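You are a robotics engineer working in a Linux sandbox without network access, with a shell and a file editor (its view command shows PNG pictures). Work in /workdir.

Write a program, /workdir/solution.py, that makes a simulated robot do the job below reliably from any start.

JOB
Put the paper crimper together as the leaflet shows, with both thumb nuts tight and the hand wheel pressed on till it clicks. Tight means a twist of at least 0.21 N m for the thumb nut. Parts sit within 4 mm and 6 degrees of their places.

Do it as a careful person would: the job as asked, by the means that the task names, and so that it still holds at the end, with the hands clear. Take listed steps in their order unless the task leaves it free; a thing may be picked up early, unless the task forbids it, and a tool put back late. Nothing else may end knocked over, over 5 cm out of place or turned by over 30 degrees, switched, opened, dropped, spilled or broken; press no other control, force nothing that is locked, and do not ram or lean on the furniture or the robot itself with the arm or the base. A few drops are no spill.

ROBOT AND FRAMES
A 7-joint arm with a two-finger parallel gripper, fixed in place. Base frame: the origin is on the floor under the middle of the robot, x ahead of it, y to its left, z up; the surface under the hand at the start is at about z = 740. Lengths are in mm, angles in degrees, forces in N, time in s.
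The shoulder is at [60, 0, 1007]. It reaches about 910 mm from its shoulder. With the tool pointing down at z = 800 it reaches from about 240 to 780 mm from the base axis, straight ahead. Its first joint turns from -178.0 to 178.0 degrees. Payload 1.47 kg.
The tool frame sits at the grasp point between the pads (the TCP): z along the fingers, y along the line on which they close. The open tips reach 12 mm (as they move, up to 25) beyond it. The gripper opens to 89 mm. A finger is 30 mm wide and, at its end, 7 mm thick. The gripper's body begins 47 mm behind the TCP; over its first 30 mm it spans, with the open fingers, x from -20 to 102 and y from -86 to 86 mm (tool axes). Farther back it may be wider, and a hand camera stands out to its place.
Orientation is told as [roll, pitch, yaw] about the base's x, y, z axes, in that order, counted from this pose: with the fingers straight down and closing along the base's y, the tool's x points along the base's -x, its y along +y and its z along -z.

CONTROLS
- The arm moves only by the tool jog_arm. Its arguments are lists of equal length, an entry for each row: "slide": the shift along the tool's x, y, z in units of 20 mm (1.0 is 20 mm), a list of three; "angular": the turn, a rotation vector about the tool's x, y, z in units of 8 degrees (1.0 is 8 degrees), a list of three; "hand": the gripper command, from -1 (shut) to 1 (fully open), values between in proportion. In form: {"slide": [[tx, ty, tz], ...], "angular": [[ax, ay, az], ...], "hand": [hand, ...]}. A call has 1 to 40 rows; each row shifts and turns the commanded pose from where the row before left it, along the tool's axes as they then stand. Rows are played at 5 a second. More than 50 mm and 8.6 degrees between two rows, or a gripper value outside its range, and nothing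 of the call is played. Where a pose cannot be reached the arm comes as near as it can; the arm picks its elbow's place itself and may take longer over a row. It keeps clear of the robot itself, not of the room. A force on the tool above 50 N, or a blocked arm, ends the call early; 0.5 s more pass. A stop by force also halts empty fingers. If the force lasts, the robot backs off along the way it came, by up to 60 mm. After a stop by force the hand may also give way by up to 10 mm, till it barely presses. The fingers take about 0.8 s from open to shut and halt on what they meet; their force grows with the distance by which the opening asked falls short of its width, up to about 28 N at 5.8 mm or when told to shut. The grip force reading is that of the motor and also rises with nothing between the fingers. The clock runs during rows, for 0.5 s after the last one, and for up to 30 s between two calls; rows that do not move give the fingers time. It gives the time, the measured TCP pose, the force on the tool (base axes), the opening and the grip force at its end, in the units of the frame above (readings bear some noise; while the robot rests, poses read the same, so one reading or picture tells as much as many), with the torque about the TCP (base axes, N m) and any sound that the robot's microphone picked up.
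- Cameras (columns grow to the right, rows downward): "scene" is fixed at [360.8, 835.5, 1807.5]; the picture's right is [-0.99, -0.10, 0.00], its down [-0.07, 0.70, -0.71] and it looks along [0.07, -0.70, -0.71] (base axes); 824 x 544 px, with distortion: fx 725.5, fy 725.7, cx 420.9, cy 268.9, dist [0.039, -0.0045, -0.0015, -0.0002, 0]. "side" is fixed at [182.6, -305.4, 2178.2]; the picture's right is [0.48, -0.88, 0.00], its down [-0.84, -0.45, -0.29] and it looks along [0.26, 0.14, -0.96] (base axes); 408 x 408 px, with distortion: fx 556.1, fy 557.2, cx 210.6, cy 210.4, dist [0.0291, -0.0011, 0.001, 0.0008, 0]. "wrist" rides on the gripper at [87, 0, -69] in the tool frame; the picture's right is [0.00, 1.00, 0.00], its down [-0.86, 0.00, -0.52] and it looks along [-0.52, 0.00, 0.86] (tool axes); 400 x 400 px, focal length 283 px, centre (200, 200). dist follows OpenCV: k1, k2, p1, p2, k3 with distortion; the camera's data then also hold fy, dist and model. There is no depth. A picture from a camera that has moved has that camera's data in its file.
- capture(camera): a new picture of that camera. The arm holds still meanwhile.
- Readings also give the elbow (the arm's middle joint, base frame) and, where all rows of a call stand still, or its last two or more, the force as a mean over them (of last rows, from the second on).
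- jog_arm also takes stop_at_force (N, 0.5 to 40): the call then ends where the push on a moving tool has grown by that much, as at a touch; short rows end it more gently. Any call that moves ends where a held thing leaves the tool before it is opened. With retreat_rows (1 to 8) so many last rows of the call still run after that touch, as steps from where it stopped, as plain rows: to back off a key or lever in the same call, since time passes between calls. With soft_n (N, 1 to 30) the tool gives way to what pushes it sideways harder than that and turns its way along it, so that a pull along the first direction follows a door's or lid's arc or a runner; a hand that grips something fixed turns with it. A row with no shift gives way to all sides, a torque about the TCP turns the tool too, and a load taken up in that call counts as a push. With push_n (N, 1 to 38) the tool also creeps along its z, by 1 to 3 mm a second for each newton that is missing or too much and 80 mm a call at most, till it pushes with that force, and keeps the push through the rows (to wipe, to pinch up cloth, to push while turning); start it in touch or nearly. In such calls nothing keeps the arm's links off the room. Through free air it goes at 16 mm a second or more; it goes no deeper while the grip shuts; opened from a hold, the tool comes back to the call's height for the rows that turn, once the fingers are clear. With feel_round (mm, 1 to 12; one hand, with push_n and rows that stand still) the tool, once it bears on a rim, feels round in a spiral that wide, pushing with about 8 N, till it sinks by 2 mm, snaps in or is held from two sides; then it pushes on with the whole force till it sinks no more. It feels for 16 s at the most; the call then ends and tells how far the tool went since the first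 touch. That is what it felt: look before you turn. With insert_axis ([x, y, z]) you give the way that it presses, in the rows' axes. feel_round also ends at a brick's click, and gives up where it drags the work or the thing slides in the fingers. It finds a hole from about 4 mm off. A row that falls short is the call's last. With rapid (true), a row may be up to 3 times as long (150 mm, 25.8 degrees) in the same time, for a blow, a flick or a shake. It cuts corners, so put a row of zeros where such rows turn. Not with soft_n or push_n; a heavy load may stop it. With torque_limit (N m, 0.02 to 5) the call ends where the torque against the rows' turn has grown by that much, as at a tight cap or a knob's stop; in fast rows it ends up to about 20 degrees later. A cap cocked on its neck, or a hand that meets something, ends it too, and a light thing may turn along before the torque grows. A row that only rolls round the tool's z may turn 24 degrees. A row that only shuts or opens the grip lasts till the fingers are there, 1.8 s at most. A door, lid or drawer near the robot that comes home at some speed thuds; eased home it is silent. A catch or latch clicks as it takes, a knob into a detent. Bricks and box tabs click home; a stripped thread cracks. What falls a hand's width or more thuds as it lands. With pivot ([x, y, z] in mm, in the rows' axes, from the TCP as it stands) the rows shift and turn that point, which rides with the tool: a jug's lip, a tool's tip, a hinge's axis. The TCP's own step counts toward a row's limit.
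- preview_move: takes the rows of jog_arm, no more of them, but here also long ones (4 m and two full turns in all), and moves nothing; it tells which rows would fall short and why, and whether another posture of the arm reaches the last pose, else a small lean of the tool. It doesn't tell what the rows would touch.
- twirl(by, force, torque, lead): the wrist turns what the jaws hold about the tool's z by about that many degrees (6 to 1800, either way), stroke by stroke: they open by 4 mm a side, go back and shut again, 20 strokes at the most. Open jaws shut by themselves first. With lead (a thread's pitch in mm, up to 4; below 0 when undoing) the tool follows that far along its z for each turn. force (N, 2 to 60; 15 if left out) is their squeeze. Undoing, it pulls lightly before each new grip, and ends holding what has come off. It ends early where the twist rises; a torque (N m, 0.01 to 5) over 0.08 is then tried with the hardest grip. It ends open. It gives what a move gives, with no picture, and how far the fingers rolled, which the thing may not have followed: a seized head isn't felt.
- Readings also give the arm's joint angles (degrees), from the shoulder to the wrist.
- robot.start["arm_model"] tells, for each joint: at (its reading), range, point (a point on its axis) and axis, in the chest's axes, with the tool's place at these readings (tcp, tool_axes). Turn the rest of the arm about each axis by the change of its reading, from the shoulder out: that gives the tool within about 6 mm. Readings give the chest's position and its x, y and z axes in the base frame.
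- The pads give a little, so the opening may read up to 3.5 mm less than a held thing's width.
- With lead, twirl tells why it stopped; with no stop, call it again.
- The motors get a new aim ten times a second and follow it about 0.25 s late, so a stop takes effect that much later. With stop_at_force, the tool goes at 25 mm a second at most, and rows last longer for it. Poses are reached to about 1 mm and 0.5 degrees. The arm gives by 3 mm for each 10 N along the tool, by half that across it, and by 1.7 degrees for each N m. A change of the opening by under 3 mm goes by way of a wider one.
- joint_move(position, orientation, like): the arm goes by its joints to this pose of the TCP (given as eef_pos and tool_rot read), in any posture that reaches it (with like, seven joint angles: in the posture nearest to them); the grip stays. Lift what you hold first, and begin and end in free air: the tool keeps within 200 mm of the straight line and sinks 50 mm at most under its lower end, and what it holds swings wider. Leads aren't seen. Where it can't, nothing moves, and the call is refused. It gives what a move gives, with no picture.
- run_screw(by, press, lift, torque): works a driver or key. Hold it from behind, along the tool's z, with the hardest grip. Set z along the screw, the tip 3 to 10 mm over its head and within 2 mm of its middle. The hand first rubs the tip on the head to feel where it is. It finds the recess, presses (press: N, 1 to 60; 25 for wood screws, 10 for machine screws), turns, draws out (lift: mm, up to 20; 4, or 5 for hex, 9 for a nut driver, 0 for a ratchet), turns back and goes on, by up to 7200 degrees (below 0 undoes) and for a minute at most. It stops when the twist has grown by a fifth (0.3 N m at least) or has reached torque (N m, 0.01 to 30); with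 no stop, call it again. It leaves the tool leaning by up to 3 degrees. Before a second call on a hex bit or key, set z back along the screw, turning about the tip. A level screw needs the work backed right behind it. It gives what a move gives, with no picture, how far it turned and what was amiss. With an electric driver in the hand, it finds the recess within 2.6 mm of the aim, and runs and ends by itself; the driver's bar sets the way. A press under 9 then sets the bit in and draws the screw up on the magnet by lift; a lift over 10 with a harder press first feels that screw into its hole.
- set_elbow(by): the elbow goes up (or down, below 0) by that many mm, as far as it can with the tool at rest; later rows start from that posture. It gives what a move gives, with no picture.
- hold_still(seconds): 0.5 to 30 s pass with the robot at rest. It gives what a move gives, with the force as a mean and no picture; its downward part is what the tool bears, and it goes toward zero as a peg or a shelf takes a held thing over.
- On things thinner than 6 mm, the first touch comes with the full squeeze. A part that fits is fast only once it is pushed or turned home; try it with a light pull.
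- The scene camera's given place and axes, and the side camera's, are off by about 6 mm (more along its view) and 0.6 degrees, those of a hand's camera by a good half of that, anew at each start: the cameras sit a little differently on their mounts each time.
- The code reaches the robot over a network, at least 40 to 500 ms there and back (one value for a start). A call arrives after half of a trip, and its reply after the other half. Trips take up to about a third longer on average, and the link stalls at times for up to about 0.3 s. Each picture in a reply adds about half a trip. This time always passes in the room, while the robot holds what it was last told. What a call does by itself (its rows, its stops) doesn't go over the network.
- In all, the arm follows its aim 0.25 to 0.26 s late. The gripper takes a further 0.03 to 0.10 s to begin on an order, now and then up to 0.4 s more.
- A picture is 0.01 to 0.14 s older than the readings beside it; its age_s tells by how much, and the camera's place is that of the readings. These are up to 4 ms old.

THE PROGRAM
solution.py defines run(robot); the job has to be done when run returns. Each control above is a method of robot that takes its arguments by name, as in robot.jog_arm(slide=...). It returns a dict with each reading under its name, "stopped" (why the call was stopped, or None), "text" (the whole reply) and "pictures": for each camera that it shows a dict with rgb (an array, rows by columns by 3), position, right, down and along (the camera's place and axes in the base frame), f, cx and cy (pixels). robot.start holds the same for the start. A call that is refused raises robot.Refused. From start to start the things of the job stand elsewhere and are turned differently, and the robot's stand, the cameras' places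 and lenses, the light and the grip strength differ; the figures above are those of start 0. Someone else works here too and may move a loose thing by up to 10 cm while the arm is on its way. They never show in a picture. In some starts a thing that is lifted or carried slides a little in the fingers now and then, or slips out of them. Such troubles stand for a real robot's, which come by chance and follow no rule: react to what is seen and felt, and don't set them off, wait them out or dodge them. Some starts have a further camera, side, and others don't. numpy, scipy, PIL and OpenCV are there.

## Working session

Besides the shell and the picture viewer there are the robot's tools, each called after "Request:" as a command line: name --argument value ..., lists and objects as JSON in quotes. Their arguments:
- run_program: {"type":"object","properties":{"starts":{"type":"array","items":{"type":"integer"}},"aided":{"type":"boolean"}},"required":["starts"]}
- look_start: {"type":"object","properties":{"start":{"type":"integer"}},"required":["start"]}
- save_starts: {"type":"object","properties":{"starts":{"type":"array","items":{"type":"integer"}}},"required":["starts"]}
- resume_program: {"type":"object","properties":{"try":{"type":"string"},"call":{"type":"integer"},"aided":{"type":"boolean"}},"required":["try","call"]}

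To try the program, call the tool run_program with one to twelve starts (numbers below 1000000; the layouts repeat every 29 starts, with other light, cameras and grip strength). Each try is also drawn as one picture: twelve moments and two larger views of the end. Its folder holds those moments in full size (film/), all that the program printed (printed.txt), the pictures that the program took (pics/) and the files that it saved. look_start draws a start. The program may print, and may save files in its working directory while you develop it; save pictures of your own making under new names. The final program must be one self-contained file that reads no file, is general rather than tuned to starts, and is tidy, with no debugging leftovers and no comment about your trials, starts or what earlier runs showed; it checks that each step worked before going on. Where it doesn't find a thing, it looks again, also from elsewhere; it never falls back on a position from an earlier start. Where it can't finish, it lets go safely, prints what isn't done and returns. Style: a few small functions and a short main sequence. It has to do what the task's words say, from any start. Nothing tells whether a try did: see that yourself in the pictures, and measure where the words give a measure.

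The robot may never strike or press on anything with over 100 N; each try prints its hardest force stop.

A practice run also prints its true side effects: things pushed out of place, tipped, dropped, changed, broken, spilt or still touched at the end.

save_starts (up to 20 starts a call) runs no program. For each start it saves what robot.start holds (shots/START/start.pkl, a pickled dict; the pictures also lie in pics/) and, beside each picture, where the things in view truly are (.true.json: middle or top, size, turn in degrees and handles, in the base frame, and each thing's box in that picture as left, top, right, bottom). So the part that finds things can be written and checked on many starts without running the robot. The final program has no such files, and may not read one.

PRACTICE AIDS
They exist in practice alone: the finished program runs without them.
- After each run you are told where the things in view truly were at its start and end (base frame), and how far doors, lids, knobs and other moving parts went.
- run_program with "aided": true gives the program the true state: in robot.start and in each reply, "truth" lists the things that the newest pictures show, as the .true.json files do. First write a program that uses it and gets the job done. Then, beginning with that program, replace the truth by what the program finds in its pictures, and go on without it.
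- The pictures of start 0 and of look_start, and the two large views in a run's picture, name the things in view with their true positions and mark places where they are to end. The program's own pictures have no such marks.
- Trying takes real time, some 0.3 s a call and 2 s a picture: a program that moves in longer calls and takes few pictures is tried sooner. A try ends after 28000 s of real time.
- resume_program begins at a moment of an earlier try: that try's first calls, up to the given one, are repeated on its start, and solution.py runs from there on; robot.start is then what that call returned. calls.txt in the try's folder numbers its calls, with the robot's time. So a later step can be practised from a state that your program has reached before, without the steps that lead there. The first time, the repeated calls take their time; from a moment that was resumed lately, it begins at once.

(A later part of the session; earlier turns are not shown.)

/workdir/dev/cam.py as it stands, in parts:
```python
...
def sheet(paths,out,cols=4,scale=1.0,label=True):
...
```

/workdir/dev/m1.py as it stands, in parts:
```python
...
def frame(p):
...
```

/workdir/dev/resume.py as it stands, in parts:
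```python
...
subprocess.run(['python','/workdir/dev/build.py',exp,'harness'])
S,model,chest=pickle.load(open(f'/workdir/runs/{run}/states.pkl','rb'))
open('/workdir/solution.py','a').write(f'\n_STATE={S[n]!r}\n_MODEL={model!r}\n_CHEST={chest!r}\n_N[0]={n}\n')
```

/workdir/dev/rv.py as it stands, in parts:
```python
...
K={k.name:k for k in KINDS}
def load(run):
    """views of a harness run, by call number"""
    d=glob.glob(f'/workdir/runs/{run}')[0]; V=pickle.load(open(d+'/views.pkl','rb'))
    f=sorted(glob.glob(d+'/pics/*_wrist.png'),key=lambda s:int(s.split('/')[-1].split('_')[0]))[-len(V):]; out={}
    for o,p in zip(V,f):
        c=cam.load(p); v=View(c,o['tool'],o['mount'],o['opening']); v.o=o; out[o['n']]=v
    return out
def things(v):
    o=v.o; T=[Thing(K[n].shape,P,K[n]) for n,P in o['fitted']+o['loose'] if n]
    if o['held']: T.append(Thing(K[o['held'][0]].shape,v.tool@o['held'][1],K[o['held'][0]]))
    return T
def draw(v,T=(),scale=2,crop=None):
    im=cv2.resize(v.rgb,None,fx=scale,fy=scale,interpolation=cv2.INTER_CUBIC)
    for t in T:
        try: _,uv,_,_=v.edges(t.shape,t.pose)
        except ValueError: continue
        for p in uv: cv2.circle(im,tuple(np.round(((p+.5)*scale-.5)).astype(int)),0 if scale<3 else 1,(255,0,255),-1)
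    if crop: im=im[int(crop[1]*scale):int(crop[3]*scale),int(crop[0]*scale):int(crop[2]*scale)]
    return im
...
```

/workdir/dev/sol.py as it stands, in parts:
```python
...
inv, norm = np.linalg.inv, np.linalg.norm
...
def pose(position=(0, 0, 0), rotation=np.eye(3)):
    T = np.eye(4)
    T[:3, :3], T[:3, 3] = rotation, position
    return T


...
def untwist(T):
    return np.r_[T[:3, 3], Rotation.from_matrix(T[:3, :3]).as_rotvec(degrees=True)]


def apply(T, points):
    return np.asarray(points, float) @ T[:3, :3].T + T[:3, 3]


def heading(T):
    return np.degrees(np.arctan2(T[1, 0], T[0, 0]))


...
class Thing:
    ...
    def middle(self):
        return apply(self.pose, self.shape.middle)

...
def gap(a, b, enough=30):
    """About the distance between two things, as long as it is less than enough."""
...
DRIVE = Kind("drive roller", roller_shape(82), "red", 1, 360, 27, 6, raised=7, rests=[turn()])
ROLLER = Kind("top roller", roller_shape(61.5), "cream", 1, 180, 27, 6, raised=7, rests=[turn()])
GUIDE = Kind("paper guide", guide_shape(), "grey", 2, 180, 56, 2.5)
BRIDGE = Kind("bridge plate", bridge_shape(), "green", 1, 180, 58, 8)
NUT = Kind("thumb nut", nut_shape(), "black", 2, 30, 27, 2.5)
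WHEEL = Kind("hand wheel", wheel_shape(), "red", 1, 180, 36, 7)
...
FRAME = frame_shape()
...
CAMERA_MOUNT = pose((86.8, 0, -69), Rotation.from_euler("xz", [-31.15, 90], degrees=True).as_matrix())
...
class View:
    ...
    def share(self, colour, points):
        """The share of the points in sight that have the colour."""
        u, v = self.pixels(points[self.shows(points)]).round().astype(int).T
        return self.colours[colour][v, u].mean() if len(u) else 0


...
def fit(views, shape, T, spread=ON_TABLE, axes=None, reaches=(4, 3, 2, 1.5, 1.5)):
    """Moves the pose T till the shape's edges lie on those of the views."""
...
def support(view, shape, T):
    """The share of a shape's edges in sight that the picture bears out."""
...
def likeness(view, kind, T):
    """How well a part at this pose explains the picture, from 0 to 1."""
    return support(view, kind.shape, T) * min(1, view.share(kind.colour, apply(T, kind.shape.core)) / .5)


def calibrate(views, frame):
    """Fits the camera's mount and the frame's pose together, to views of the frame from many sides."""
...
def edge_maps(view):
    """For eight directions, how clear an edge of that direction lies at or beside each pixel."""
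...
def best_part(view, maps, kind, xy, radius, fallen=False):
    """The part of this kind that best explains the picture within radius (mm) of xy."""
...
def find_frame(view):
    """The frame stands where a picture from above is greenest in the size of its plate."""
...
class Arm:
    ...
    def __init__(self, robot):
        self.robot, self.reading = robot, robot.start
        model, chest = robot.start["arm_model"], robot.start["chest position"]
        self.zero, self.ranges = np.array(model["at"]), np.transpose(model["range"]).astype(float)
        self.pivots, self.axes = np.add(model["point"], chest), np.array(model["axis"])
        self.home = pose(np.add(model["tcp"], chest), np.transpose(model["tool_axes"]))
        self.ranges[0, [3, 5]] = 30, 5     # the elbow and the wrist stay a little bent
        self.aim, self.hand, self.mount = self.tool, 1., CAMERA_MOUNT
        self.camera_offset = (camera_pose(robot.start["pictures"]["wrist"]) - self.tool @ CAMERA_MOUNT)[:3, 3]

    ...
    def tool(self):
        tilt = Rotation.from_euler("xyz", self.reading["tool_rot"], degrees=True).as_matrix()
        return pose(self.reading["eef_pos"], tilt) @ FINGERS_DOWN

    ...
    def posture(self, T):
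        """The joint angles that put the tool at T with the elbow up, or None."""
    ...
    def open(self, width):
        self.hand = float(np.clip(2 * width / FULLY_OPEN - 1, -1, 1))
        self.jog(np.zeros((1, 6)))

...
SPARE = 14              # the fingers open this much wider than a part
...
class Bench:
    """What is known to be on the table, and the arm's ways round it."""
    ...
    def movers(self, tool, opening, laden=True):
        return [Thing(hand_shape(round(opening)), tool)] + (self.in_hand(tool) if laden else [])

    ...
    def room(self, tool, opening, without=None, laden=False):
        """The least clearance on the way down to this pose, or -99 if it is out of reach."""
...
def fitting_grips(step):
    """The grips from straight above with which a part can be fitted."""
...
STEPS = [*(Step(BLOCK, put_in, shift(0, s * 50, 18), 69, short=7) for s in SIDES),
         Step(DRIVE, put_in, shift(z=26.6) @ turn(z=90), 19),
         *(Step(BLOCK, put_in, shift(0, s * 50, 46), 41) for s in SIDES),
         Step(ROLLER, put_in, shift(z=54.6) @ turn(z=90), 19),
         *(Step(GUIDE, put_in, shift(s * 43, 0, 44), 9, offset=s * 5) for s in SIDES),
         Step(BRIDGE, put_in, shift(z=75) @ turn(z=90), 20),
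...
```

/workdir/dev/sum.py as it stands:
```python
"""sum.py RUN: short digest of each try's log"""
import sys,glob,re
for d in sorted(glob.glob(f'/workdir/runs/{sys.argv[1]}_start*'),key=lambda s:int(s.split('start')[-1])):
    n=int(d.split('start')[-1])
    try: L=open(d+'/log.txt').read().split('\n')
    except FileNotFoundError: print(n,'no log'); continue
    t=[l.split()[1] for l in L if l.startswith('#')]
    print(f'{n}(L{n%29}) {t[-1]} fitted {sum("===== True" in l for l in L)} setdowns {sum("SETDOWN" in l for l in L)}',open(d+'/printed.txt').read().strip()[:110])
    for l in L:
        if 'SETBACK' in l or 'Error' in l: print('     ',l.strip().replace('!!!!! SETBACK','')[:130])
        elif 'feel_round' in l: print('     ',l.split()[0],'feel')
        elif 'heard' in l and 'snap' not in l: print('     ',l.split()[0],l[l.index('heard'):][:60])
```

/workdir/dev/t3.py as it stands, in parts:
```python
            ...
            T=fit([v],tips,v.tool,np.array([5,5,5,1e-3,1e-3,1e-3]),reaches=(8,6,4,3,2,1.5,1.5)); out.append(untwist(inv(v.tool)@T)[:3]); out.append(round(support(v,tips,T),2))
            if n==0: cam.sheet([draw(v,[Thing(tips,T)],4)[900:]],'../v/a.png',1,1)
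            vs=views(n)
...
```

Request:
run_program --starts '[116,117,118,119,120,121,122,123,124,125,137,138]' --aided true

```text
start 116: the program ran to its end; ended at 755 s after 330 calls; force stops 0; side effects: none; picture: runs/014_start116/film.png
truly, at the start (base frame, mm): bearing block middle [684.0, 116.0, 754.0], turned 135.0 degrees; bearing block middle [655.0, -195.0, 754.0], turned 73.0 degrees; bearing block middle [768.0, 174.0, 754.0], turned 125.0 degrees; bearing block middle [458.0, 101.0, 754.0], turned 76.0 degrees; drive roller middle [544.0, 105.0, 761.0], turned 173.0 degrees; top roller middle [609.0, 108.0, 761.0], turned 173.0 degrees; paper guide middle [354.0, -126.0, 748.0], turned -98.0 degrees; paper guide middle [420.0, -8.0, 748.0], turned -5.0 degrees; bridge plate middle [417.0, -362.0, 750.0], turned -2.0 degrees; thumb nut middle [684.0, -300.0, 747.0], turned -6.0 degrees; thumb nut middle [730.0, -190.0, 747.0], turned 57.0 degrees; hand wheel middle [699.0, -356.0, 758.0], turned 81.0 degrees
truly, at the end (base frame, mm): bearing block middle [618.0, -9.0, 800.0], turned 90.0 degrees; bearing block middle [618.0, -110.0, 772.0], turned 91.0 degrees; bearing block middle [619.0, -110.0, 800.0], turned 90.0 degrees; bearing block middle [618.0, -9.0, 772.0], turned 90.0 degrees; drive roller middle [618.0, -71.0, 780.0], turned -180.0 degrees; top roller middle [619.0, -59.0, 808.0], turned 0.0 degrees; paper guide middle [661.0, -60.0, 792.0], turned -90.0 degrees; paper guide middle [575.0, -60.0, 792.0], turned -90.0 degrees; bridge plate middle [618.0, -60.0, 825.0], turned -90.0 degrees; thumb nut middle [597.0, -10.0, 842.0], turned -99.0 degrees; thumb nut middle [639.0, -110.0, 842.0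], turned 167.0 degrees; hand wheel middle [618.0, -142.0, 780.0], turned 180.0 degrees; roller rest middle [576.0, 112.0, 751.0], turned -97.0 degrees; black straw middle [473.0, 313.0, 745.0], turned -91.0 degrees
The paper crimper is put together.

start 117: the program ran to its end; ended at 197 s after 126 calls; force stops 0; side effects: none; picture: runs/014_start117/film.png
truly, at the start (base frame, mm): bearing block middle [420.0, -201.0, 754.0], turned -27.0 degrees; bearing block middle [689.0, 95.0, 754.0], turned -153.0 degrees; bearing block middle [373.0, 28.0, 754.0], turned -107.0 degrees; bearing block middle [737.0, -11.0, 754.0], turned 163.0 degrees; drive roller middle [491.0, 100.0, 761.0], turned -178.0 degrees; top roller middle [554.0, 112.0, 761.0], turned -178.0 degrees; paper guide middle [324.0, -222.0, 748.0], turned -94.0 degrees; paper guide middle [461.0, -23.0, 748.0], turned 32.0 degrees; bridge plate middle [598.0, -229.0, 750.0], turned 131.0 degrees; thumb nut middle [697.0, -198.0, 747.0], turned -98.0 degrees; thumb nut middle [717.0, -357.0, 747.0], turned -156.0 degrees; hand wheel middle [799.0, -330.0, 758.0], turned 66.0 degrees
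truly, at the end (base frame, mm): bearing block middle [619.0, -110.0, 772.0], turned -90.0 degrees; bearing block middle [689.0, 95.0, 754.0], turned -153.0 degrees; bearing block middle [618.0, -10.0, 772.0], turned -91.0 degrees; bearing block middle [737.0, -11.0, 754.0], turned 163.0 degrees; drive roller middle [491.0, 100.0, 761.0], turned -178.0 degrees; top roller middle [554.0, 112.0, 761.0], turned -178.0 degrees; paper guide middle [324.0, -222.0, 748.0], turned -94.0 degrees; paper guide middle [461.0, -23.0, 748.0], turned 32.0 degrees; bridge plate middle [598.0, -229.0, 750.0], turned 131.0 degrees; thumb nut middle [697.0, -198.0, 747.0], turned -98.0 degrees; thumb nut middle [717.0, -357.0, 747.0], turned -156.0 degrees; hand wheel middle [799.0, -330.0, 758.0], turned 66.0 degrees; roller rest middle [522.0, 111.0, 751.0], turned -88.0 degrees; black straw middle [473.0, 313.0, 745.0], turned -91.0 degrees
Stopped: the drive roller is no longer there. Not done: drive roller, bearing block, bearing block, top roller, paper guide, paper guide, bridge plate, thumb nut, thumb nut, hand wheel

start 118: the program ran to its end; ended at 29 s after 18 calls; force stops 0; side effects: none; picture: runs/014_start118/film.png
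truly, at the start (base frame, mm): bearing block middle [682.0, 144.0, 754.0], turned -101.0 degrees; bearing block middle [564.0, -215.0, 754.0], turned 117.0 degrees; bearing block middle [625.0, 197.0, 754.0], turned -84.0 degrees; bearing block middle [712.0, 73.0, 754.0], turned -177.0 degrees; drive roller middle [504.0, 141.0, 761.0], turned 176.0 degrees; top roller middle [568.0, 147.0, 761.0], turned 176.0 degrees; paper guide middle [689.0, -429.0, 748.0], turned 82.0 degrees; paper guide middle [475.0, -299.0, 748.0], turned -48.0 degrees; bridge plate middle [419.0, -88.0, 750.0], turned -90.0 degrees; thumb nut middle [725.0, -30.0, 747.0], turned -18.0 degrees; thumb nut middle [698.0, -256.0, 747.0], turned -101.0 degrees; hand wheel middle [679.0, -196.0, 758.0], turned 58.0 degrees; black straw middle [473.0, 313.0, 745.0], turned -91.0 degrees; wooden bead middle [470.0, 418.0, 747.0], turned 0.0 degrees; black straw middle [520.0, 321.0, 745.0], turned -88.0 degrees; wooden bead middle [470.0, 466.0, 747.0], turned 0.0 degrees
truly, at the end (base frame, mm): bearing block middle [682.0, 144.0, 754.0], turned -101.0 degrees; bearing block middle [564.0, -215.0, 754.0], turned 117.0 degrees; bearing block middle [625.0, 197.0, 754.0], turned -84.0 degrees; bearing block middle [712.0, 73.0, 754.0], turned -177.0 degrees; drive roller middle [504.0, 141.0, 761.0], turned 176.0 degrees; top roller middle [568.0, 147.0, 761.0], turned 176.0 degrees; paper guide middle [689.0, -429.0, 748.0], turned 82.0 degrees; paper guide middle [475.0, -299.0, 748.0], turned -48.0 degrees; bridge plate middle [419.0, -88.0, 750.0], turned -90.0 degrees; thumb nut middle [725.0, -30.0, 747.0], turned -18.0 degrees; thumb nut middle [698.0, -256.0, 747.0], turned -101.0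 degrees; hand wheel middle [679.0, -196.0, 758.0], turned 58.0 degrees; roller rest middle [536.0, 149.0, 751.0], turned -94.0 degrees; black straw middle [473.0, 313.0, 745.0], turned -91.0 degrees
Stopped: the frame does not look as it should. Not done: bearing block, bearing block, drive roller, bearing block, bearing block, top roller, paper guide, paper guide, bridge plate, thumb nut, thumb nut, hand wheel

start 119: the program ran to its end; ended at 720 s after 304 calls; force stops 0; side effects: none; picture: runs/014_start119/film.png
truly, at the start (base frame, mm): bearing block middle [496.0, 74.0, 754.0], turned 129.0 degrees; bearing block middle [700.0, -42.0, 754.0], turned 101.0 degrees; bearing block middle [733.0, -115.0, 754.0], turned 9.0 degrees; bearing block middle [731.0, 143.0, 754.0], turned -51.0 degrees; drive roller middle [553.0, 35.0, 761.0], turned -180.0 degrees; top roller middle [617.0, 45.0, 761.0], turned -180.0 degrees; paper guide middle [646.0, -378.0, 748.0], turned -92.0 degrees; paper guide middle [468.0, -478.0, 748.0], turned 97.0 degrees; bridge plate middle [468.0, -139.0, 750.0], turned -5.0 degrees; thumb nut middle [682.0, -279.0, 747.0], turned -13.0 degrees; thumb nut middle [640.0, -57.0, 747.0], turned -139.0 degrees; hand wheel middle [581.0, -304.0, 758.0], turned 70.0 degrees; roller rest middle [584.0, 45.0, 751.0], turned -90.0 degrees
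truly, at the end (base frame, mm): bearing block middle [619.0, -109.0, 772.0], turned 90.0 degrees; bearing block middle [618.0, -210.0, 772.0], turned 89.0 degrees; bearing block middle [618.0, -109.0, 800.0], turned 90.0 degrees; bearing block middle [618.0, -210.0, 800.0], turned 90.0 degrees; drive roller middle [618.0, -171.0, 780.0], turned 180.0 degrees; top roller middle [618.0, -160.0, 808.0], turned 0.0 degrees; paper guide middle [575.0, -160.0, 792.0], turned -90.0 degrees; paper guide middle [661.0, -160.0, 792.0], turned 90.0 degrees; bridge plate middle [618.0, -160.0, 825.0], turned -90.0 degrees; thumb nut middle [639.0, -210.0, 842.0], turned -17.0 degrees; thumb nut middle [597.0, -110.0, 842.0], turned 103.0 degrees; hand wheel middle [618.0, -242.0, 780.0], turned 1.0 degrees; roller rest middle [584.0, 45.0, 751.0], turned -90.0 degrees; black straw middle [473.0, 213.0, 745.0], turned -91.0 degrees; black straw middle [520.0, 221.0, 745.0], turned -88.0 degrees; blue straw middle [567.0, 215.0, 745.0], turned -91.0 degrees
The paper crimper is put together.

start 120: the program ran to its end; ended at 260 s after 132 calls; force stops 0; side effects: none; picture: runs/014_start120/film.png
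truly, at the start (base frame, mm): bearing block middle [745.0, 21.0, 754.0], turned -9.0 degrees; bearing block middle [377.0, 132.0, 754.0], turned -37.0 degrees; bearing block middle [664.0, 215.0, 754.0], turned 107.0 degrees; bearing block middle [442.0, 100.0, 754.0], turned 89.0 degrees; drive roller middle [525.0, 113.0, 761.0], turned 177.0 degrees; top roller middle [589.0, 120.0, 761.0], turned 177.0 degrees; paper guide middle [722.0, -402.0, 748.0], turned 35.0 degrees; paper guide middle [728.0, -182.0, 748.0], turned -161.0 degrees; bridge plate middle [513.0, -123.0, 750.0], turned 147.0 degrees; thumb nut middle [726.0, 84.0, 747.0], turned 128.0 degrees; thumb nut middle [403.0, -153.0, 747.0], turned 16.0 degrees; hand wheel middle [613.0, -225.0, 758.0], turned 70.0 degrees
truly, at the end (base frame, mm): bearing block middle [745.0, 21.0, 754.0], turned -9.0 degrees; bearing block middle [618.0, -11.0, 772.0], turned -90.0 degrees; bearing block middle [664.0, 215.0, 754.0], turned 107.0 degrees; bearing block middle [619.0, -109.0, 772.0], turned 90.0 degrees; drive roller middle [525.0, 113.0, 761.0], turned 177.0 degrees; top roller middle [589.0, 120.0, 761.0], turned 177.0 degrees; paper guide middle [722.0, -402.0, 748.0], turned 35.0 degrees; paper guide middle [728.0, -182.0, 748.0], turned -161.0 degrees; bridge plate middle [513.0, -123.0, 750.0], turned 147.0 degrees; thumb nut middle [726.0, 84.0, 747.0], turned 128.0 degrees; thumb nut middle [403.0, -153.0, 747.0], turned 16.0 degrees; hand wheel middle [613.0, -225.0, 758.0], turned 70.0 degrees; roller rest middle [557.0, 122.0, 751.0], turned -93.0 degrees; black straw middle [473.0, 313.0, 745.0], turned -91.0 degrees
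Stopped: the drive roller is no longer there. Not done: drive roller, bearing block, bearing block, top roller, paper guide, paper guide, bridge plate, thumb nut, thumb nut, hand wheel

start 121: the program ran to its end; ended at 2043 s after 1128 calls; force stops 0; side effects: none; picture: runs/014_start121/film.png
truly, at the start (base frame, mm): bearing block middle [368.0, -69.0, 754.0], turned 18.0 degrees; bearing block middle [718.0, -188.0, 754.0], turned -96.0 degrees; bearing block middle [464.0, -74.0, 754.0], turned 46.0 degrees; bearing block middle [692.0, 28.0, 754.0], turned 41.0 degrees; drive roller middle [539.0, 96.0, 761.0], turned 178.0 degrees; top roller middle [603.0, 103.0, 761.0], turned 178.0 degrees; paper guide middle [574.0, -391.0, 748.0], turned 88.0 degrees; paper guide middle [785.0, -327.0, 748.0], turned 85.0 degrees; bridge plate middle [463.0, -301.0, 750.0], turned -67.0 degrees; thumb nut middle [737.0, -117.0, 747.0], turned 39.0 degrees; thumb nut middle [659.0, -230.0, 747.0], turned 67.0 degrees; hand wheel middle [746.0, -244.0, 758.0], turned 52.0 degrees; black straw middle [473.0, 263.0, 745.0], turned -91.0 degrees; roller rest middle [570.0, 104.0, 751.0], turned -92.0 degrees; black straw middle [520.0, 271.0, 745.0], turned -88.0 degrees; blue straw middle [567.0, 265.0, 745.0], turned -91.0 degrees
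truly, at the end (base frame, mm): bearing block middle [618.0, -59.0, 772.0], turned 90.0 degrees; bearing block middle [618.0, -161.0, 800.0], turned -90.0 degrees; bearing block middle [618.0, -160.0, 772.0], turned 90.0 degrees; bearing block middle [618.0, -60.0, 800.0], turned 90.0 degrees; drive roller middle [619.0, -121.0, 780.0], turned 180.0 degrees; top roller middle [619.0, -110.0, 808.0], turned 0.0 degrees; paper guide middle [661.0, -111.0, 792.0], turned 90.0 degrees; paper guide middle [575.0, -110.0, 792.0], turned 90.0 degrees; bridge plate middle [618.0, -111.0, 825.0], turned -90.0 degrees; thumb nut middle [737.0, -117.0, 747.0], turned 39.0 degrees; thumb nut middle [597.0, -60.0, 842.0], turned 71.0 degrees; hand wheel middle [630.0, -258.0, 758.0], turned 80.0 degrees; roller rest middle [569.0, 105.0, 751.0], turned -91.0 degrees; black straw middle [473.0, 263.0, 745.0], turned -91.0 degrees; black straw middle [520.0, 271.0, 745.0], turned -88.0 degrees; blue straw middle [567.0, 265.0, 745.0], turned -91.0 degrees
Stopped: the thumb nut could not be gripped. Not done: thumb nut, hand wheel

start 122: the program ran to its end; ended at 963 s after 420 calls; force stops 0; side effects: none; picture: runs/014_start122/film.png
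truly, at the start (base frame, mm): bearing block middle [739.0, -71.0, 754.0], turned 10.0 degrees; bearing block middle [477.0, -11.0, 754.0], turned 1.0 degrees; bearing block middle [600.0, -36.0, 754.0], turned 144.0 degrees; bearing block middle [671.0, 0.0, 754.0], turned -67.0 degrees; drive roller middle [529.0, 57.0, 761.0], turned 179.0 degrees; top roller middle [593.0, 65.0, 761.0], turned 179.0 degrees; paper guide middle [716.0, -260.0, 748.0], turned -21.0 degrees; paper guide middle [633.0, -359.0, 748.0], turned 173.0 degrees; bridge plate middle [424.0, -224.0, 750.0], turned 125.0 degrees; thumb nut middle [506.0, -386.0, 747.0], turned -148.0 degrees; thumb nut middle [422.0, -396.0, 747.0], turned -99.0 degrees; hand wheel middle [754.0, -420.0, 758.0], turned 100.0 degrees
truly, at the end (base frame, mm): bearing block middle [618.0, -209.0, 800.0], turned 90.0 degrees; bearing block middle [618.0, -109.0, 772.0], turned 90.0 degrees; bearing block middle [618.0, -210.0, 772.0], turned -90.0 degrees; bearing block middle [617.0, -109.0, 800.0], turned -90.0 degrees; drive roller middle [618.0, -171.0, 780.0], turned -180.0 degrees; top roller middle [617.0, -159.0, 808.0], turned 0.0 degrees; paper guide middle [575.0, -160.0, 792.0], turned -90.0 degrees; paper guide middle [661.0, -159.0, 792.0], turned 90.0 degrees; bridge plate middle [618.0, -160.0, 825.0], turned 90.0 degrees; thumb nut middle [639.0, -210.0, 842.0], turned -164.0 degrees; thumb nut middle [597.0, -110.0, 842.0], turned -155.0 degrees; hand wheel middle [618.0, -242.0, 780.0], turned 1.0 degrees; roller rest middle [561.0, 66.0, 751.0], turned -91.0 degrees; black straw middle [473.0, 213.0, 745.0], turned -91.0 degrees; black straw middle [520.0, 221.0, 745.0], turned -88.0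 degrees; blue straw middle [567.0, 215.0, 745.0], turned -91.0 degrees
The paper crimper is put together.

start 123: the program ran to its end; ended at 720 s after 305 calls; force stops 0; side effects: none; picture: runs/014_start123/film.png
truly, at the start (base frame, mm): bearing block middle [724.0, -22.0, 754.0], turned 57.0 degrees; bearing block middle [465.0, -93.0, 754.0], turned 94.0 degrees; bearing block middle [646.0, -33.0, 754.0], turned 81.0 degrees; bearing block middle [733.0, 79.0, 754.0], turned -84.0 degrees; drive roller middle [492.0, 37.0, 761.0], turned -174.0 degrees; top roller middle [554.0, 54.0, 761.0], turned -174.0 degrees; paper guide middle [613.0, -320.0, 748.0], turned 39.0 degrees; paper guide middle [437.0, -349.0, 748.0], turned -30.0 degrees; bridge plate middle [409.0, -239.0, 750.0], turned -144.0 degrees; thumb nut middle [721.0, -212.0, 747.0], turned 121.0 degrees; thumb nut middle [621.0, -519.0, 747.0], turned 3.0 degrees; hand wheel middle [610.0, -443.0, 758.0], turned 89.0 degrees
truly, at the end (base frame, mm): bearing block middle [619.0, -109.0, 800.0], turned -90.0 degrees; bearing block middle [618.0, -109.0, 772.0], turned 90.0 degrees; bearing block middle [618.0, -210.0, 772.0], turned 90.0 degrees; bearing block middle [618.0, -209.0, 800.0], turned -90.0 degrees; drive roller middle [618.0, -171.0, 780.0], turned 180.0 degrees; top roller middle [618.0, -160.0, 808.0], turned -180.0 degrees; paper guide middle [576.0, -160.0, 792.0], turned 90.0 degrees; paper guide middle [662.0, -160.0, 792.0], turned -90.0 degrees; bridge plate middle [618.0, -161.0, 825.0], turned 90.0 degrees; thumb nut middle [597.0, -110.0, 842.0], turned 138.0 degrees; thumb nut middle [639.0, -210.0, 842.0], turned -16.0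 degrees; hand wheel middle [618.0, -242.0, 780.0], turned 179.0 degrees; roller rest middle [522.0, 50.0, 751.0], turned -84.0 degrees; black straw middle [473.0, 213.0, 745.0], turned -91.0 degrees; black straw middle [520.0, 221.0, 745.0], turned -88.0 degrees; blue straw middle [567.0, 215.0, 745.0], turned -91.0 degrees
The paper crimper is put together.

start 124: the program ran to its end; ended at 793 s after 367 calls; force stops 0; side effects: none; picture: runs/014_start124/film.png
truly, at the start (base frame, mm): bearing block middle [426.0, -159.0, 754.0], turned 164.0 degrees; bearing block middle [673.0, -304.0, 754.0], turned 77.0 degrees; bearing block middle [752.0, 132.0, 754.0], turned -110.0 degrees; bearing block middle [677.0, 92.0, 754.0], turned -153.0 degrees; drive roller middle [473.0, 14.0, 761.0], turned 173.0 degrees; top roller middle [538.0, 16.0, 761.0], turned 173.0 degrees; paper guide middle [564.0, -385.0, 748.0], turned 102.0 degrees; paper guide middle [632.0, -503.0, 748.0], turned -146.0 degrees; bridge plate middle [431.0, -430.0, 750.0], turned -75.0 degrees; thumb nut middle [616.0, -26.0, 747.0], turned -35.0 degrees; thumb nut middle [473.0, -327.0, 747.0], turned -41.0 degrees; hand wheel middle [790.0, -415.0, 758.0], turned 96.0 degrees; roller rest middle [505.0, 20.0, 751.0], turned -97.0 degrees; blue straw middle [567.0, 215.0, 745.0], turned -91.0 degrees; black straw middle [473.0, 213.0, 745.0], turned -91.0 degrees; black straw middle [520.0, 221.0, 745.0], turned -88.0 degrees
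truly, at the end (base frame, mm): bearing block middle [618.0, -109.0, 772.0], turned 90.0 degrees; bearing block middle [617.0, -109.0, 800.0], turned 90.0 degrees; bearing block middle [618.0, -210.0, 800.0], turned 90.0 degrees; bearing block middle [618.0, -211.0, 772.0], turned -90.0 degrees; drive roller middle [617.0, -171.0, 780.0], turned -180.0 degrees; top roller middle [617.0, -159.0, 808.0], turned 0.0 degrees; paper guide middle [661.0, -160.0, 792.0], turned 90.0 degrees; paper guide middle [575.0, -161.0, 792.0], turned -90.0 degrees; bridge plate middle [618.0, -160.0, 825.0], turned -90.0 degrees; thumb nut middle [639.0, -210.0, 842.0], turned 72.0 degrees; thumb nut middle [597.0, -110.0, 842.0], turned -73.0 degrees; hand wheel middle [617.0, -241.0, 780.0], turned 177.0 degrees; roller rest middle [506.0, 20.0, 751.0], turned -96.0 degrees; black straw middle [473.0, 213.0, 745.0], turned -91.0 degrees; black straw middle [520.0, 221.0, 745.0], turned -88.0 degrees; blue straw middle [567.0, 215.0, 745.0], turned -91.0 degrees
The paper crimper is put together.

start 125: the program ran to its end; ended at 794 s after 335 calls; force stops 0; side effects: none; picture: runs/014_start125/film.png
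truly, at the start (base frame, mm): bearing block middle [643.0, -211.0, 754.0], turned -130.0 degrees; bearing block middle [433.0, -67.0, 754.0], turned 179.0 degrees; bearing block middle [437.0, 219.0, 754.0], turned 176.0 degrees; bearing block middle [546.0, 43.0, 754.0], turned -176.0 degrees; drive roller middle [632.0, 104.0, 761.0], turned -178.0 degrees; top roller middle [695.0, 116.0, 761.0], turned -178.0 degrees; paper guide middle [629.0, -283.0, 748.0], turned -57.0 degrees; paper guide middle [824.0, -353.0, 748.0], turned -153.0 degrees; bridge plate middle [542.0, -240.0, 750.0], turned -92.0 degrees; thumb nut middle [432.0, -201.0, 747.0], turned 121.0 degrees; thumb nut middle [721.0, -141.0, 747.0], turned -71.0 degrees; hand wheel middle [709.0, -281.0, 758.0], turned 105.0 degrees
truly, at the end (base frame, mm): bearing block middle [619.0, -110.0, 800.0], turned -90.0 degrees; bearing block middle [619.0, -9.0, 772.0], turned 90.0 degrees; bearing block middle [618.0, -110.0, 772.0], turned 90.0 degrees; bearing block middle [618.0, -9.0, 800.0], turned -90.0 degrees; drive roller middle [618.0, -72.0, 780.0], turned 180.0 degrees; top roller middle [618.0, -60.0, 808.0], turned -180.0 degrees; paper guide middle [662.0, -60.0, 792.0], turned -90.0 degrees; paper guide middle [576.0, -60.0, 792.0], turned -90.0 degrees; bridge plate middle [618.0, -60.0, 825.0], turned 90.0 degrees; thumb nut middle [597.0, -10.0, 842.0], turned 102.0 degrees; thumb nut middle [639.0, -110.0, 842.0], turned 107.0 degrees; hand wheel middle [618.0, -142.0, 780.0], turned 179.0 degrees; roller rest middle [661.0, 115.0, 751.0], turned -89.0 degrees; black straw middle [473.0, 313.0, 745.0], turned -91.0 degrees
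The paper crimper is put together.

start 137: the program ran to its end; ended at 1561 s after 853 calls; force stops 0; side effects: none; picture: runs/014_start137/film.png
truly, at the start (base frame, mm): bearing block middle [778.0, 69.0, 754.0], turned -155.0 degrees; bearing block middle [619.0, 59.0, 754.0], turned -102.0 degrees; bearing block middle [619.0, -47.0, 754.0], turned 34.0 degrees; bearing block middle [675.0, 70.0, 754.0], turned -125.0 degrees; drive roller middle [483.0, -20.0, 761.0], turned -148.0 degrees; top roller middle [532.0, 22.0, 761.0], turned -148.0 degrees; paper guide middle [422.0, -148.0, 748.0], turned 109.0 degrees; paper guide middle [634.0, -345.0, 748.0], turned 58.0 degrees; bridge plate middle [494.0, -372.0, 750.0], turned -147.0 degrees; thumb nut middle [499.0, -248.0, 747.0], turned 16.0 degrees; thumb nut middle [752.0, -506.0, 747.0], turned -103.0 degrees; hand wheel middle [719.0, -428.0, 758.0], turned 99.0 degrees; roller rest middle [504.0, 5.0, 751.0], turned -58.0 degrees
truly, at the end (base frame, mm): bearing block middle [618.0, -210.0, 800.0], turned -90.0 degrees; bearing block middle [618.0, -210.0, 772.0], turned -90.0 degrees; bearing block middle [618.0, -110.0, 772.0], turned -90.0 degrees; bearing block middle [618.0, -110.0, 800.0], turned -90.0 degrees; drive roller middle [619.0, -150.0, 780.0], turned 0.0 degrees; top roller middle [618.0, -160.0, 808.0], turned 180.0 degrees; paper guide middle [661.0, -160.0, 792.0], turned 90.0 degrees; paper guide middle [575.0, -161.0, 792.0], turned 90.0 degrees; bridge plate middle [617.0, -160.0, 825.0], turned 90.0 degrees; thumb nut middle [597.0, -110.0, 842.0], turned -19.0 degrees; thumb nut middle [639.0, -210.0, 842.0], turned -92.0 degrees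; hand wheel middle [605.0, -291.0, 758.0], turned 80.0 degrees; roller rest middle [504.0, 5.0, 751.0], turned -58.0 degrees; black straw middle [473.0, 213.0, 745.0], turned -91.0 degrees; black straw middle [520.0, 221.0, 745.0], turned -88.0 degrees; blue straw middle [567.0, 215.0, 745.0], turned -91.0 degrees
Stopped: the hand wheel does not click. Not done: hand wheel

start 138: the program ran to its end; ended at 218 s after 133 calls; force stops 0; side effects: none; picture: runs/014_start138/film.png
truly, at the start (base frame, mm): bearing block middle [519.0, -110.0, 754.0], turned -63.0 degrees; bearing block middle [576.0, -102.0, 754.0], turned 41.0 degrees; bearing block middle [584.0, -210.0, 754.0], turned 123.0 degrees; bearing block middle [419.0, -41.0, 754.0], turned 151.0 degrees; drive roller middle [610.0, 58.0, 761.0], turned 166.0 degrees; top roller middle [674.0, 52.0, 761.0], turned 166.0 degrees; paper guide middle [605.0, -327.0, 748.0], turned -44.0 degrees; paper guide middle [772.0, -476.0, 748.0], turned -57.0 degrees; bridge plate middle [653.0, -428.0, 750.0], turned -166.0 degrees; thumb nut middle [680.0, -268.0, 747.0], turned -58.0 degrees; thumb nut middle [498.0, -239.0, 747.0], turned -103.0 degrees; hand wheel middle [884.0, -291.0, 758.0], turned 128.0 degrees; roller rest middle [642.0, 60.0, 751.0], turned -104.0 degrees; leaflet middle [877.0, -20.0, 873.0], turned -77.0 degrees; black straw middle [523.0, 263.0, 745.0], turned -91.0 degrees
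truly, at the end (base frame, mm): bearing block middle [667.0, -160.0, 772.0], turned -90.0 degrees; bearing block middle [576.0, -102.0, 754.0], turned 41.0 degrees; bearing block middle [584.0, -210.0, 754.0], turned 123.0 degrees; bearing block middle [669.0, -60.0, 772.0], turned 90.0 degrees; drive roller middle [610.0, 58.0, 761.0], turned 166.0 degrees; top roller middle [674.0, 52.0, 761.0], turned 166.0 degrees; paper guide middle [605.0, -327.0, 748.0], turned -44.0 degrees; paper guide middle [772.0, -476.0, 748.0], turned -57.0 degrees; bridge plate middle [653.0, -428.0, 750.0], turned -166.0 degrees; thumb nut middle [680.0, -268.0, 747.0], turned -58.0 degrees; thumb nut middle [498.0, -239.0, 747.0], turned -103.0 degrees; hand wheel middle [884.0, -291.0, 758.0], turned 128.0 degrees; roller rest middle [642.0, 60.0, 751.0], turned -104.0 degrees; black straw middle [523.0, 263.0, 745.0], turned -91.0 degrees; black straw middle [570.0, 271.0, 745.0], turned -88.0 degrees; blue straw middle [617.0, 265.0, 745.0], turned -91.0 degrees
Stopped: the drive roller is no longer there. Not done: drive roller, bearing block, bearing block, top roller, paper guide, paper guide, bridge plate, thumb nut, thumb nut, hand wheel
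```

```bash
cd /workdir; python dev/sum.py 014 | awk '{k=$0; sub(/@[0-9]+/,"",k); if(k==p){c++} else {if(c)print "        (x" c+1 ")"; print; c=0}; p=k}' | cut -c1-150; grep -h "=====" runs/014_*/log.txt | awk '{print $4,$5,$6,$NF}' | sort | awk '{k=$1" "$2" "$3; a[k]=a[k]" "substr($4,2)} END{for(k in a)print k,a[k]}'
```

```text
116(L0) t755 fitted 12 setdowns 2 The paper crimper is put together.
      @25  the fingers missed the bearing block
117(L1) t197 fitted 2 setdowns 0 Stopped: the drive roller is no longer there. Not done: drive roller, bearing block, bearing block, top roller
      @61  the drive roller is no longer there
        (x10)
118(L2) t28 fitted 0 setdowns 0 Stopped: the frame does not look as it should. Not done: bearing block, bearing block, drive roller, bearing b
119(L3) t720 fitted 12 setdowns 0 The paper crimper is put together.
      @82  the bearing block is no longer there
120(L4) t260 fitted 2 setdowns 0 Stopped: the drive roller is no longer there. Not done: drive roller, bearing block, bearing block, top roller
      @61  the drive roller is no longer there
      @74  the fingers missed the drive roller
      @81  the drive roller is no longer there
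        (x8)
121(L5) t2043 fitted 10 setdowns 63 Stopped: the thumb nut could not be gripped. Not done: thumb nut, hand wheel
      @343  the thumb nut could not be gripped
        (x2)
      @529  the hand wheel is no longer there
      @627  the thumb nut could not be gripped
      @634  the hand wheel is no longer there
      @734  the thumb nut could not be gripped
        (x5)
122(L6) t963 fitted 12 setdowns 2 The paper crimper is put together.
      @178  the paper guide is no longer there
        (x6)
      @241  no paper guide is to be seen
      @294  the bridge plate has slid in the fingers
123(L7) t720 fitted 12 setdowns 1 The paper crimper is put together.
124(L8) t793 fitted 12 setdowns 3 The paper crimper is put together.
      #100 feel
      @100  the bearing block does not go in
      @140  the held thing left the tool; the commanded pose is now the measured one
125(L9) t794 fitted 12 setdowns 1 The paper crimper is put together.
      @62  the drive roller is no longer there
      @193  the paper guide is no longer there
        (x2)
      #265 feel
      #292 feel
137(L21) t1561 fitted 11 setdowns 18 Stopped: the hand wheel does not click. Not done: hand wheel
      @63  the drive roller is no longer there
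      @148  the top roller is no longer there
        (x5)
      @248  the bridge plate is no longer there
      @343  a place is out of the arm's reach
        (x2)
      @404  the hand wheel does not click
        (x8)
138(L22) t218 fitted 2 setdowns 0 Stopped: the drive roller is no longer there. Not done: drive roller, bearing block, bearing block, top roller
      @65  the drive roller is no longer there
True top roller  0.64 0.64 0.66 0.67 0.72 0.73 0.73 0.82
True bearing block  0.73 0.76 0.76 0.78 0.79 0.80 0.81 0.83 0.83 0.83 0.84 0.84 0.85 0.85 0.85 0.85 0.85 0.86 0.86 0.87 0.88 0.88 0.88 0.88 0.88 0.88 0.88 0.88 0.89 0.89 0.89 0.89 0.90 0.90 0.90 0.91 0.91 0.91
True paper guide  0.61 0.73 0.76 0.78 0.80 0.80 0.83 0.84 0.85 0.88 0.88 0.88 0.89 0.89 0.90 0.91
True drive roller  0.60 0.65 0.70 0.72 0.75 0.77 0.78 0.80
True thumb nut  0.50 0.52 0.56 0.57 0.61 0.61 0.62 0.63 0.65 0.67 0.67 0.68 0.70 0.73 0.73
True bridge plate  0.80 0.90 0.91 0.93 0.93 0.94 0.95 0.95
True hand wheel  0.79 0.82 0.82 0.82 0.82 0.83
```

```bash
cd /workdir/dev && cat >> rv.py <<'E'
E
python - <<'E'
s=open('rv.py').read()
s=s.replace("v.o=o; out[o['n']]=v","v.o=o; out[o['n']]=v; v.fixed=[Thing(globals()[n],P) for n,P in o.get('fixed',[])]+[Thing(K[n].shape,P,K[n]) for n,P in o['fitted']]")
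s=s.replace("def load(run):","@cache\ndef load(run):").replace("        c=cam.load(p); v=View","        c=cam.load(p); v=View")
open('rv.py','w').write(s)
E
cat > t9.py <<'E'
from rv import *
ims=[]
for run,n,kind in (('014_start117',61,DRIVE),('014_start120',61,DRIVE),('014_start138',65,DRIVE),('014_start122',178,GUIDE),('014_start137',148,ROLLER),('014_start125',193,GUIDE),('014_start137',248,BRIDGE),('014_start121',529,WHEEL)):
    v=load(run)[n]; v.screens+=v.fixed
    p=min((t for t in things(v) if t.kind is kind),key=lambda t:norm(t.middle-v.tool[:3,3]))
    s=best_part(v,edge_maps(v),kind,p.middle[:2],10,True)
    tr=min((t for t in v.o['truth'] if t['name']==kind.name),key=lambda t:norm(t['centre']-p.middle),default=None)
    T=fit([v],kind.shape,p.pose)
    print(run,n,p.middle,round(heading(p.pose)),'seen',s.middle,round(heading(s.pose)),f'{s.score:.2f} sup {support(v,kind.shape,s.pose):.2f} share {v.share(kind.colour,apply(s.pose,kind.shape.core)):.2f} plainfit {likeness(v,kind,T):.2f}',tr and (tr['centre'],tr['yaw']))
    ims.append(draw(v,[s],1))
cam.sheet(ims,'../v/a.png',4,1,False)
E
python t9.py
```

```text
014_start117 61 [490.34  99.75 760.78] 92 seen [488.99  99.34 760.78] 90 0.44 sup 0.44 share 0.95 plainfit 0.79 ([491.0, 100.0, 761.0], -178.0)
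014_start120 61 [524.38 114.06 760.78] 87 seen [524.33 110.08 753.78] 84 0.37 sup 0.37 share 0.95 plainfit 0.73 ([525.0, 113.0, 761.0], 177.0)
014_start138 65 [609.16  57.81 760.78] 76 seen [607.62  58.36 760.78] 78 0.48 sup 0.48 share 0.95 plainfit 0.75 ([610.0, 58.0, 761.0], 166.0)
014_start122 178 [ 715.09 -259.28  748.  ] 69 seen [ 715.53 -259.29  748.  ] 69 0.17 sup 0.74 share 0.11 plainfit 0.17 ([716.0, -260.0, 748.0], -21.0)
014_start137 148 [531.69  22.54 760.78] 122 seen [531.57  21.96 760.78] 120 0.46 sup 0.46 share 0.97 plainfit 0.66 ([532.0, 22.0, 761.0], -148.0)
014_start125 193 [ 630.   -358.18  748.  ] 100 seen [ 630.65 -358.73  748.  ] 100 0.41 sup 0.84 share 0.24 plainfit 0.41 ([631.0, -359.0, 748.0], -170.0)
014_start137 248 [ 493.57 -372.04  750.  ] 33 seen [ 495.42 -372.74  750.  ] 35 0.38 sup 0.38 share 1.00 plainfit 0.88 ([494.0, -372.0, 750.0], -147.0)
014_start121 529 [ 680.   -258.33  757.83] -120 seen [ 679.98 -247.4   757.83] 149 0.36 sup 0.36 share 0.98 plainfit 0.22 ([687.0, -245.0, 758.0], -120.0)
```

View /workdir/v/a.png

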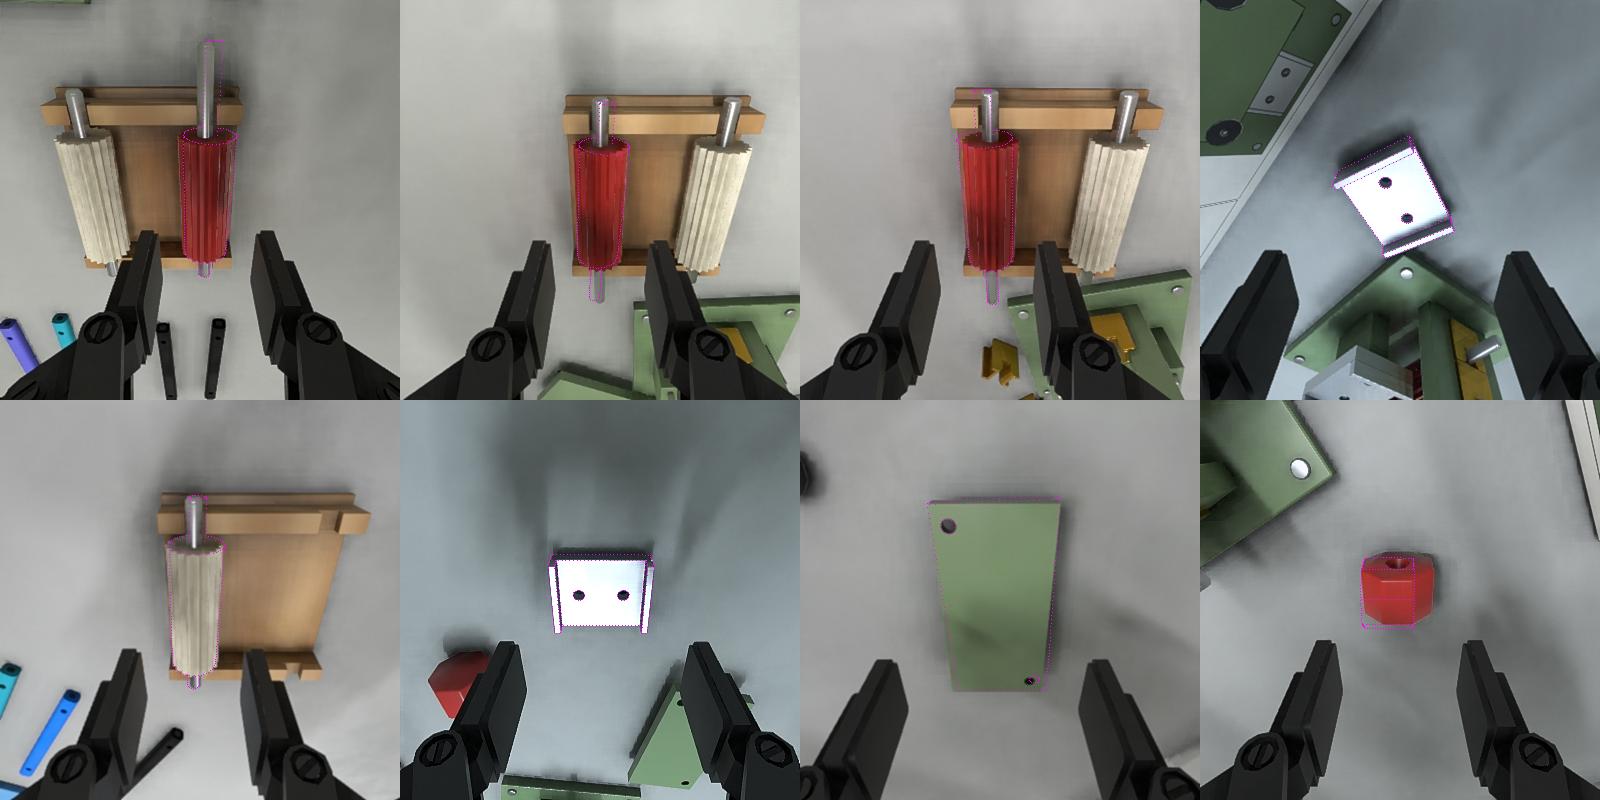

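```bash
cd /workdir/dev && cat >> rv.py <<'E'
E
cat > st.py <<'E'
from rv import *
class R: pass
def bench_at(run,n):
    S,model,chest=pickle.load(open(f'/workdir/runs/{run}/states.pkl','rb')); s=S[min(S,key=lambda k:abs(k-n))]
    r=R(); r.start=pickle.load(open('/workdir/shots/0/start.pkl','rb')); r.start['arm_model']=model; r.start['chest position']=chest; b=Bench(r); A=np.array
    mk=lambda n,T: Thing(K[n].shape,A(T),K[n]) if n in K else Thing(globals()[n],A(T))
    b.arm.mount,b.frame,b.wall,b.arm.hand,b.arm.aim=A(s['mount']),A(s['frame']),s['wall'],s['hand'],A(s['aim']); b.held=s['held'] and mk(*s['held']); b.surveys=1
    for k in ('fixed','rest','loose','fitted'): setattr(b,k,[mk(*t) for t in s[k]])
    return b
def why(b,p,grips):
    for g in grips:
        T=p.pose@g.pose; m=b.movers(T,g.width+SPARE)[0]; worst=min((t for t in b.things if t is not p),key=lambda t:gap(m,t))
        print('  ',round(heading(T)),round(b.room(T,g.width+SPARE,p),1),worst.kind.name if worst.kind else b.things.index(worst),round(gap(m,worst),1),b.arm.posture(T) is not None)
E
cat > t9.py <<'E'
from st import *
b=bench_at('014_start121',343); p=[p for p in b.loose if p.kind is NUT][0]; print(p.middle,b.frame[:2,3],[(t.pose[:2,3],heading(t.pose)) for t in b.fixed]); why(b,p,fitting_grips(STEPS[-2]))
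V=list(load('014_start118').values()); print(len(V))
F=find_frame(V[0]); print(F[:3,3],heading(F),support(V[0],FRAME,F))
m,F=calibrate(V,F); print(untwist(inv(CAMERA_MOUNT)@m),F[:3,3],heading(F),[round(support(v,FRAME,F),2) for v in V])
cam.sheet([draw(v,[Thing(FRAME,F)],1) for v in (V[0],*V[-3:])],'../v/a.png',4,1,False)
E
python t9.py; grep -h "feel_round" -B4 -A1 ../runs/014_start12[45]/log.txt | cut -c1-250 | sed 's/joint err//; s/the force on the tool changed by as much as was asked//'
```

```text
[ 737.26 -116.78  747.5 ] [ 617.97 -110.33] [(array([ 617.97, -110.33]), 0.023835551685631482), (array([   0.  , -543.33]), 0.0), (array([787.61, -71.46]), 0.49345319042784314), (array([771.15, 440.96]), 0.058824525763611094)]
   26 -10.2 2 -10.3 True
   56 1.4 paper guide 1.4 True
   86 1.4 paper guide 1.4 True
   116 -3.9 paper guide -3.9 True
   146 -3.9 bridge plate -3.9 True
   176 -99 bridge plate -13.8 False
   -154 -7.2 bridge plate -7.1 True
   -124 1.4 paper guide 1.4 True
   -94 1.4 paper guide 1.4 True
   -64 -3.9 paper guide -3.9 True
   -34 -5.2 2 -5.2 True
   -4 -13.3 2 -13.3 True
8
[619.51 -50.73 740.  ] -0.2638585884632003 0.6500786251795989
[ 0.1   0.78 -3.3  -0.04  0.22 -0.14] [618.9 -53.4 740. ] 0.025408128553222928 [0.64, 0.7, 0.65, 0.68, 0.79, 0.13, 0.66, 0.13]
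   @96 seen_in_hand bearing block d[ 0.07 -0.22  0.  ] s0.50 free[-1.95  1.39  1.97] s0.58 TRUE [-1.1 -0.3 28.2] vs [ 0.4 -0.4 24.4] tilt 0
#97 t132  [1.1 0.2 0.6] -> [618.3, -110.1, 863.0] [-0.1, 0.3, 179.9] F[3.7, 0.0, -0.4] w18.7 
#98 t135 jog_a 10x[-0.  -0.  39.5] w0 {'stop_at_force': 6} -> [618.3, -110.3, 828.2] [-0.1, 0.4, 179.9] F[3.2, 0.1, 0.1] w18.7 stopped in row 10:  
#99 t135 jog_a 1x[ 0. -0. -3.] w0  -> [618.3, -110.3, 829.9] [-0.1, 0.4, 179.9] F[4.4, -0.2, -2.1] w18.7 
#100 t153 jog_a 3x[0. 0. 0.] w0 {'push_n': 8, 'feel_round': 4} -> [619.3, -108.9, 827.9] [0.6, -0.8, 179.9] F[1.7, -2.8, 2.6] w18.7 the tool went since the first touch: [1.1, 1.5, -0.2] 
   @100 !!!!! SETBACK the bearing block does not go in
--
#261 t376  [ 0.1 -0.1 -0.1] -> [597.6, -10.1, 876.6] [-0.1, 0.0, -180.0] F[-1.4, 0.2, 0.1] w27.8 
   @262 seen_in_hand thumb nut d[-0.03  0.03 -0.  ] s0.62 free[ 0.23 -0.14 -0.24] s0.63 TRUE [ 0.6 -0.1 19.4] vs [-0.5  0.2 20.2] tilt 1
#263 t378  [ 0.3 -0.1  1.8] -> [597.8, -10.1, 873.5] [-0.1, 0.1, -180.0] F[-2.0, 0.1, 4.2] w27.8 
#264 t379 jog_a 2x[ 0.3  0.1 -4.8] w0  -> [597.2, -10.2, 876.5] [-0.1, 0.1, -180.0] F[0.9, -0.6, -0.9] w27.8 
#265 t385 jog_a 3x[0. 0. 0.] w0 {'push_n': 8, 'feel_round': 4} -> [596.5, -10.2, 867.5] [0.0, 1.4, 179.9] F[0.2, -0.3, -0.4] w27.8 the tool went since the first touch: [-0.4, 0.0, -0.5] stopped in row 3: it sank and bears again, or is held from two s
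#266 t448 twirl {'by': 1080, 'force': 15, 'torque': 0.32, 'lead': 0.8} -> [596.3, -9.7, 863.9] [-1.1, -1.6, -0.4] F[-0.4, 1.0, 0.0] w41.8 fingers rolled: 1080.0 strokes: 7 [0.0, 0.01, 0.01]
--
#288 t571  [ 0.1 -0.4  0. ] -> [640.5, -110.4, 877.1] [0.0, 0.0, -180.0] F[-0.8, 0.0, 0.2] w27.3 
   @289 seen_in_hand thumb nut d[0.02 0.03 0.  ] s0.63 free[-0.45 -0.17  1.41] s0.65 TRUE [-0.3 -0.5 19.9] vs [-1.3  0.3 20.6] tilt 1
#290 t572  [-0.1 -0.1  1.7] -> [640.3, -110.1, 873.8] [0.0, -0.1, -180.0] F[-3.2, 1.1, 4.1] w26.7 
#291 t573 jog_a 2x[-0.1  0.1 -4.7] w0  -> [641.3, -109.7, 876.8] [0.0, 0.0, -180.0] F[0.1, 0.0, -0.9] w26.7 
#292 t576 jog_a 3x[0. 0. 0.] w0 {'push_n': 8, 'feel_round': 4} -> [640.2, -109.9, 868.8] [0.2, 0.4, 180.0] F[0.2, -0.1, 0.9] w25.8 the tool went since the first touch: [-0.7, 0.0, -5.2] stopped in row 3: it sank and bears again, or is held from two s
#293 t638 twirl {'by': 1080, 'force': 15, 'torque': 0.32, 'lead': 0.8} -> [638.7, -109.5, 867.9] [-1.0, 0.0, -0.7] F[0.6, -0.7, 0.3] w39.2 fingers rolled: 1080.0 strokes: 7 [0.02, -0.02, -0.01]
```

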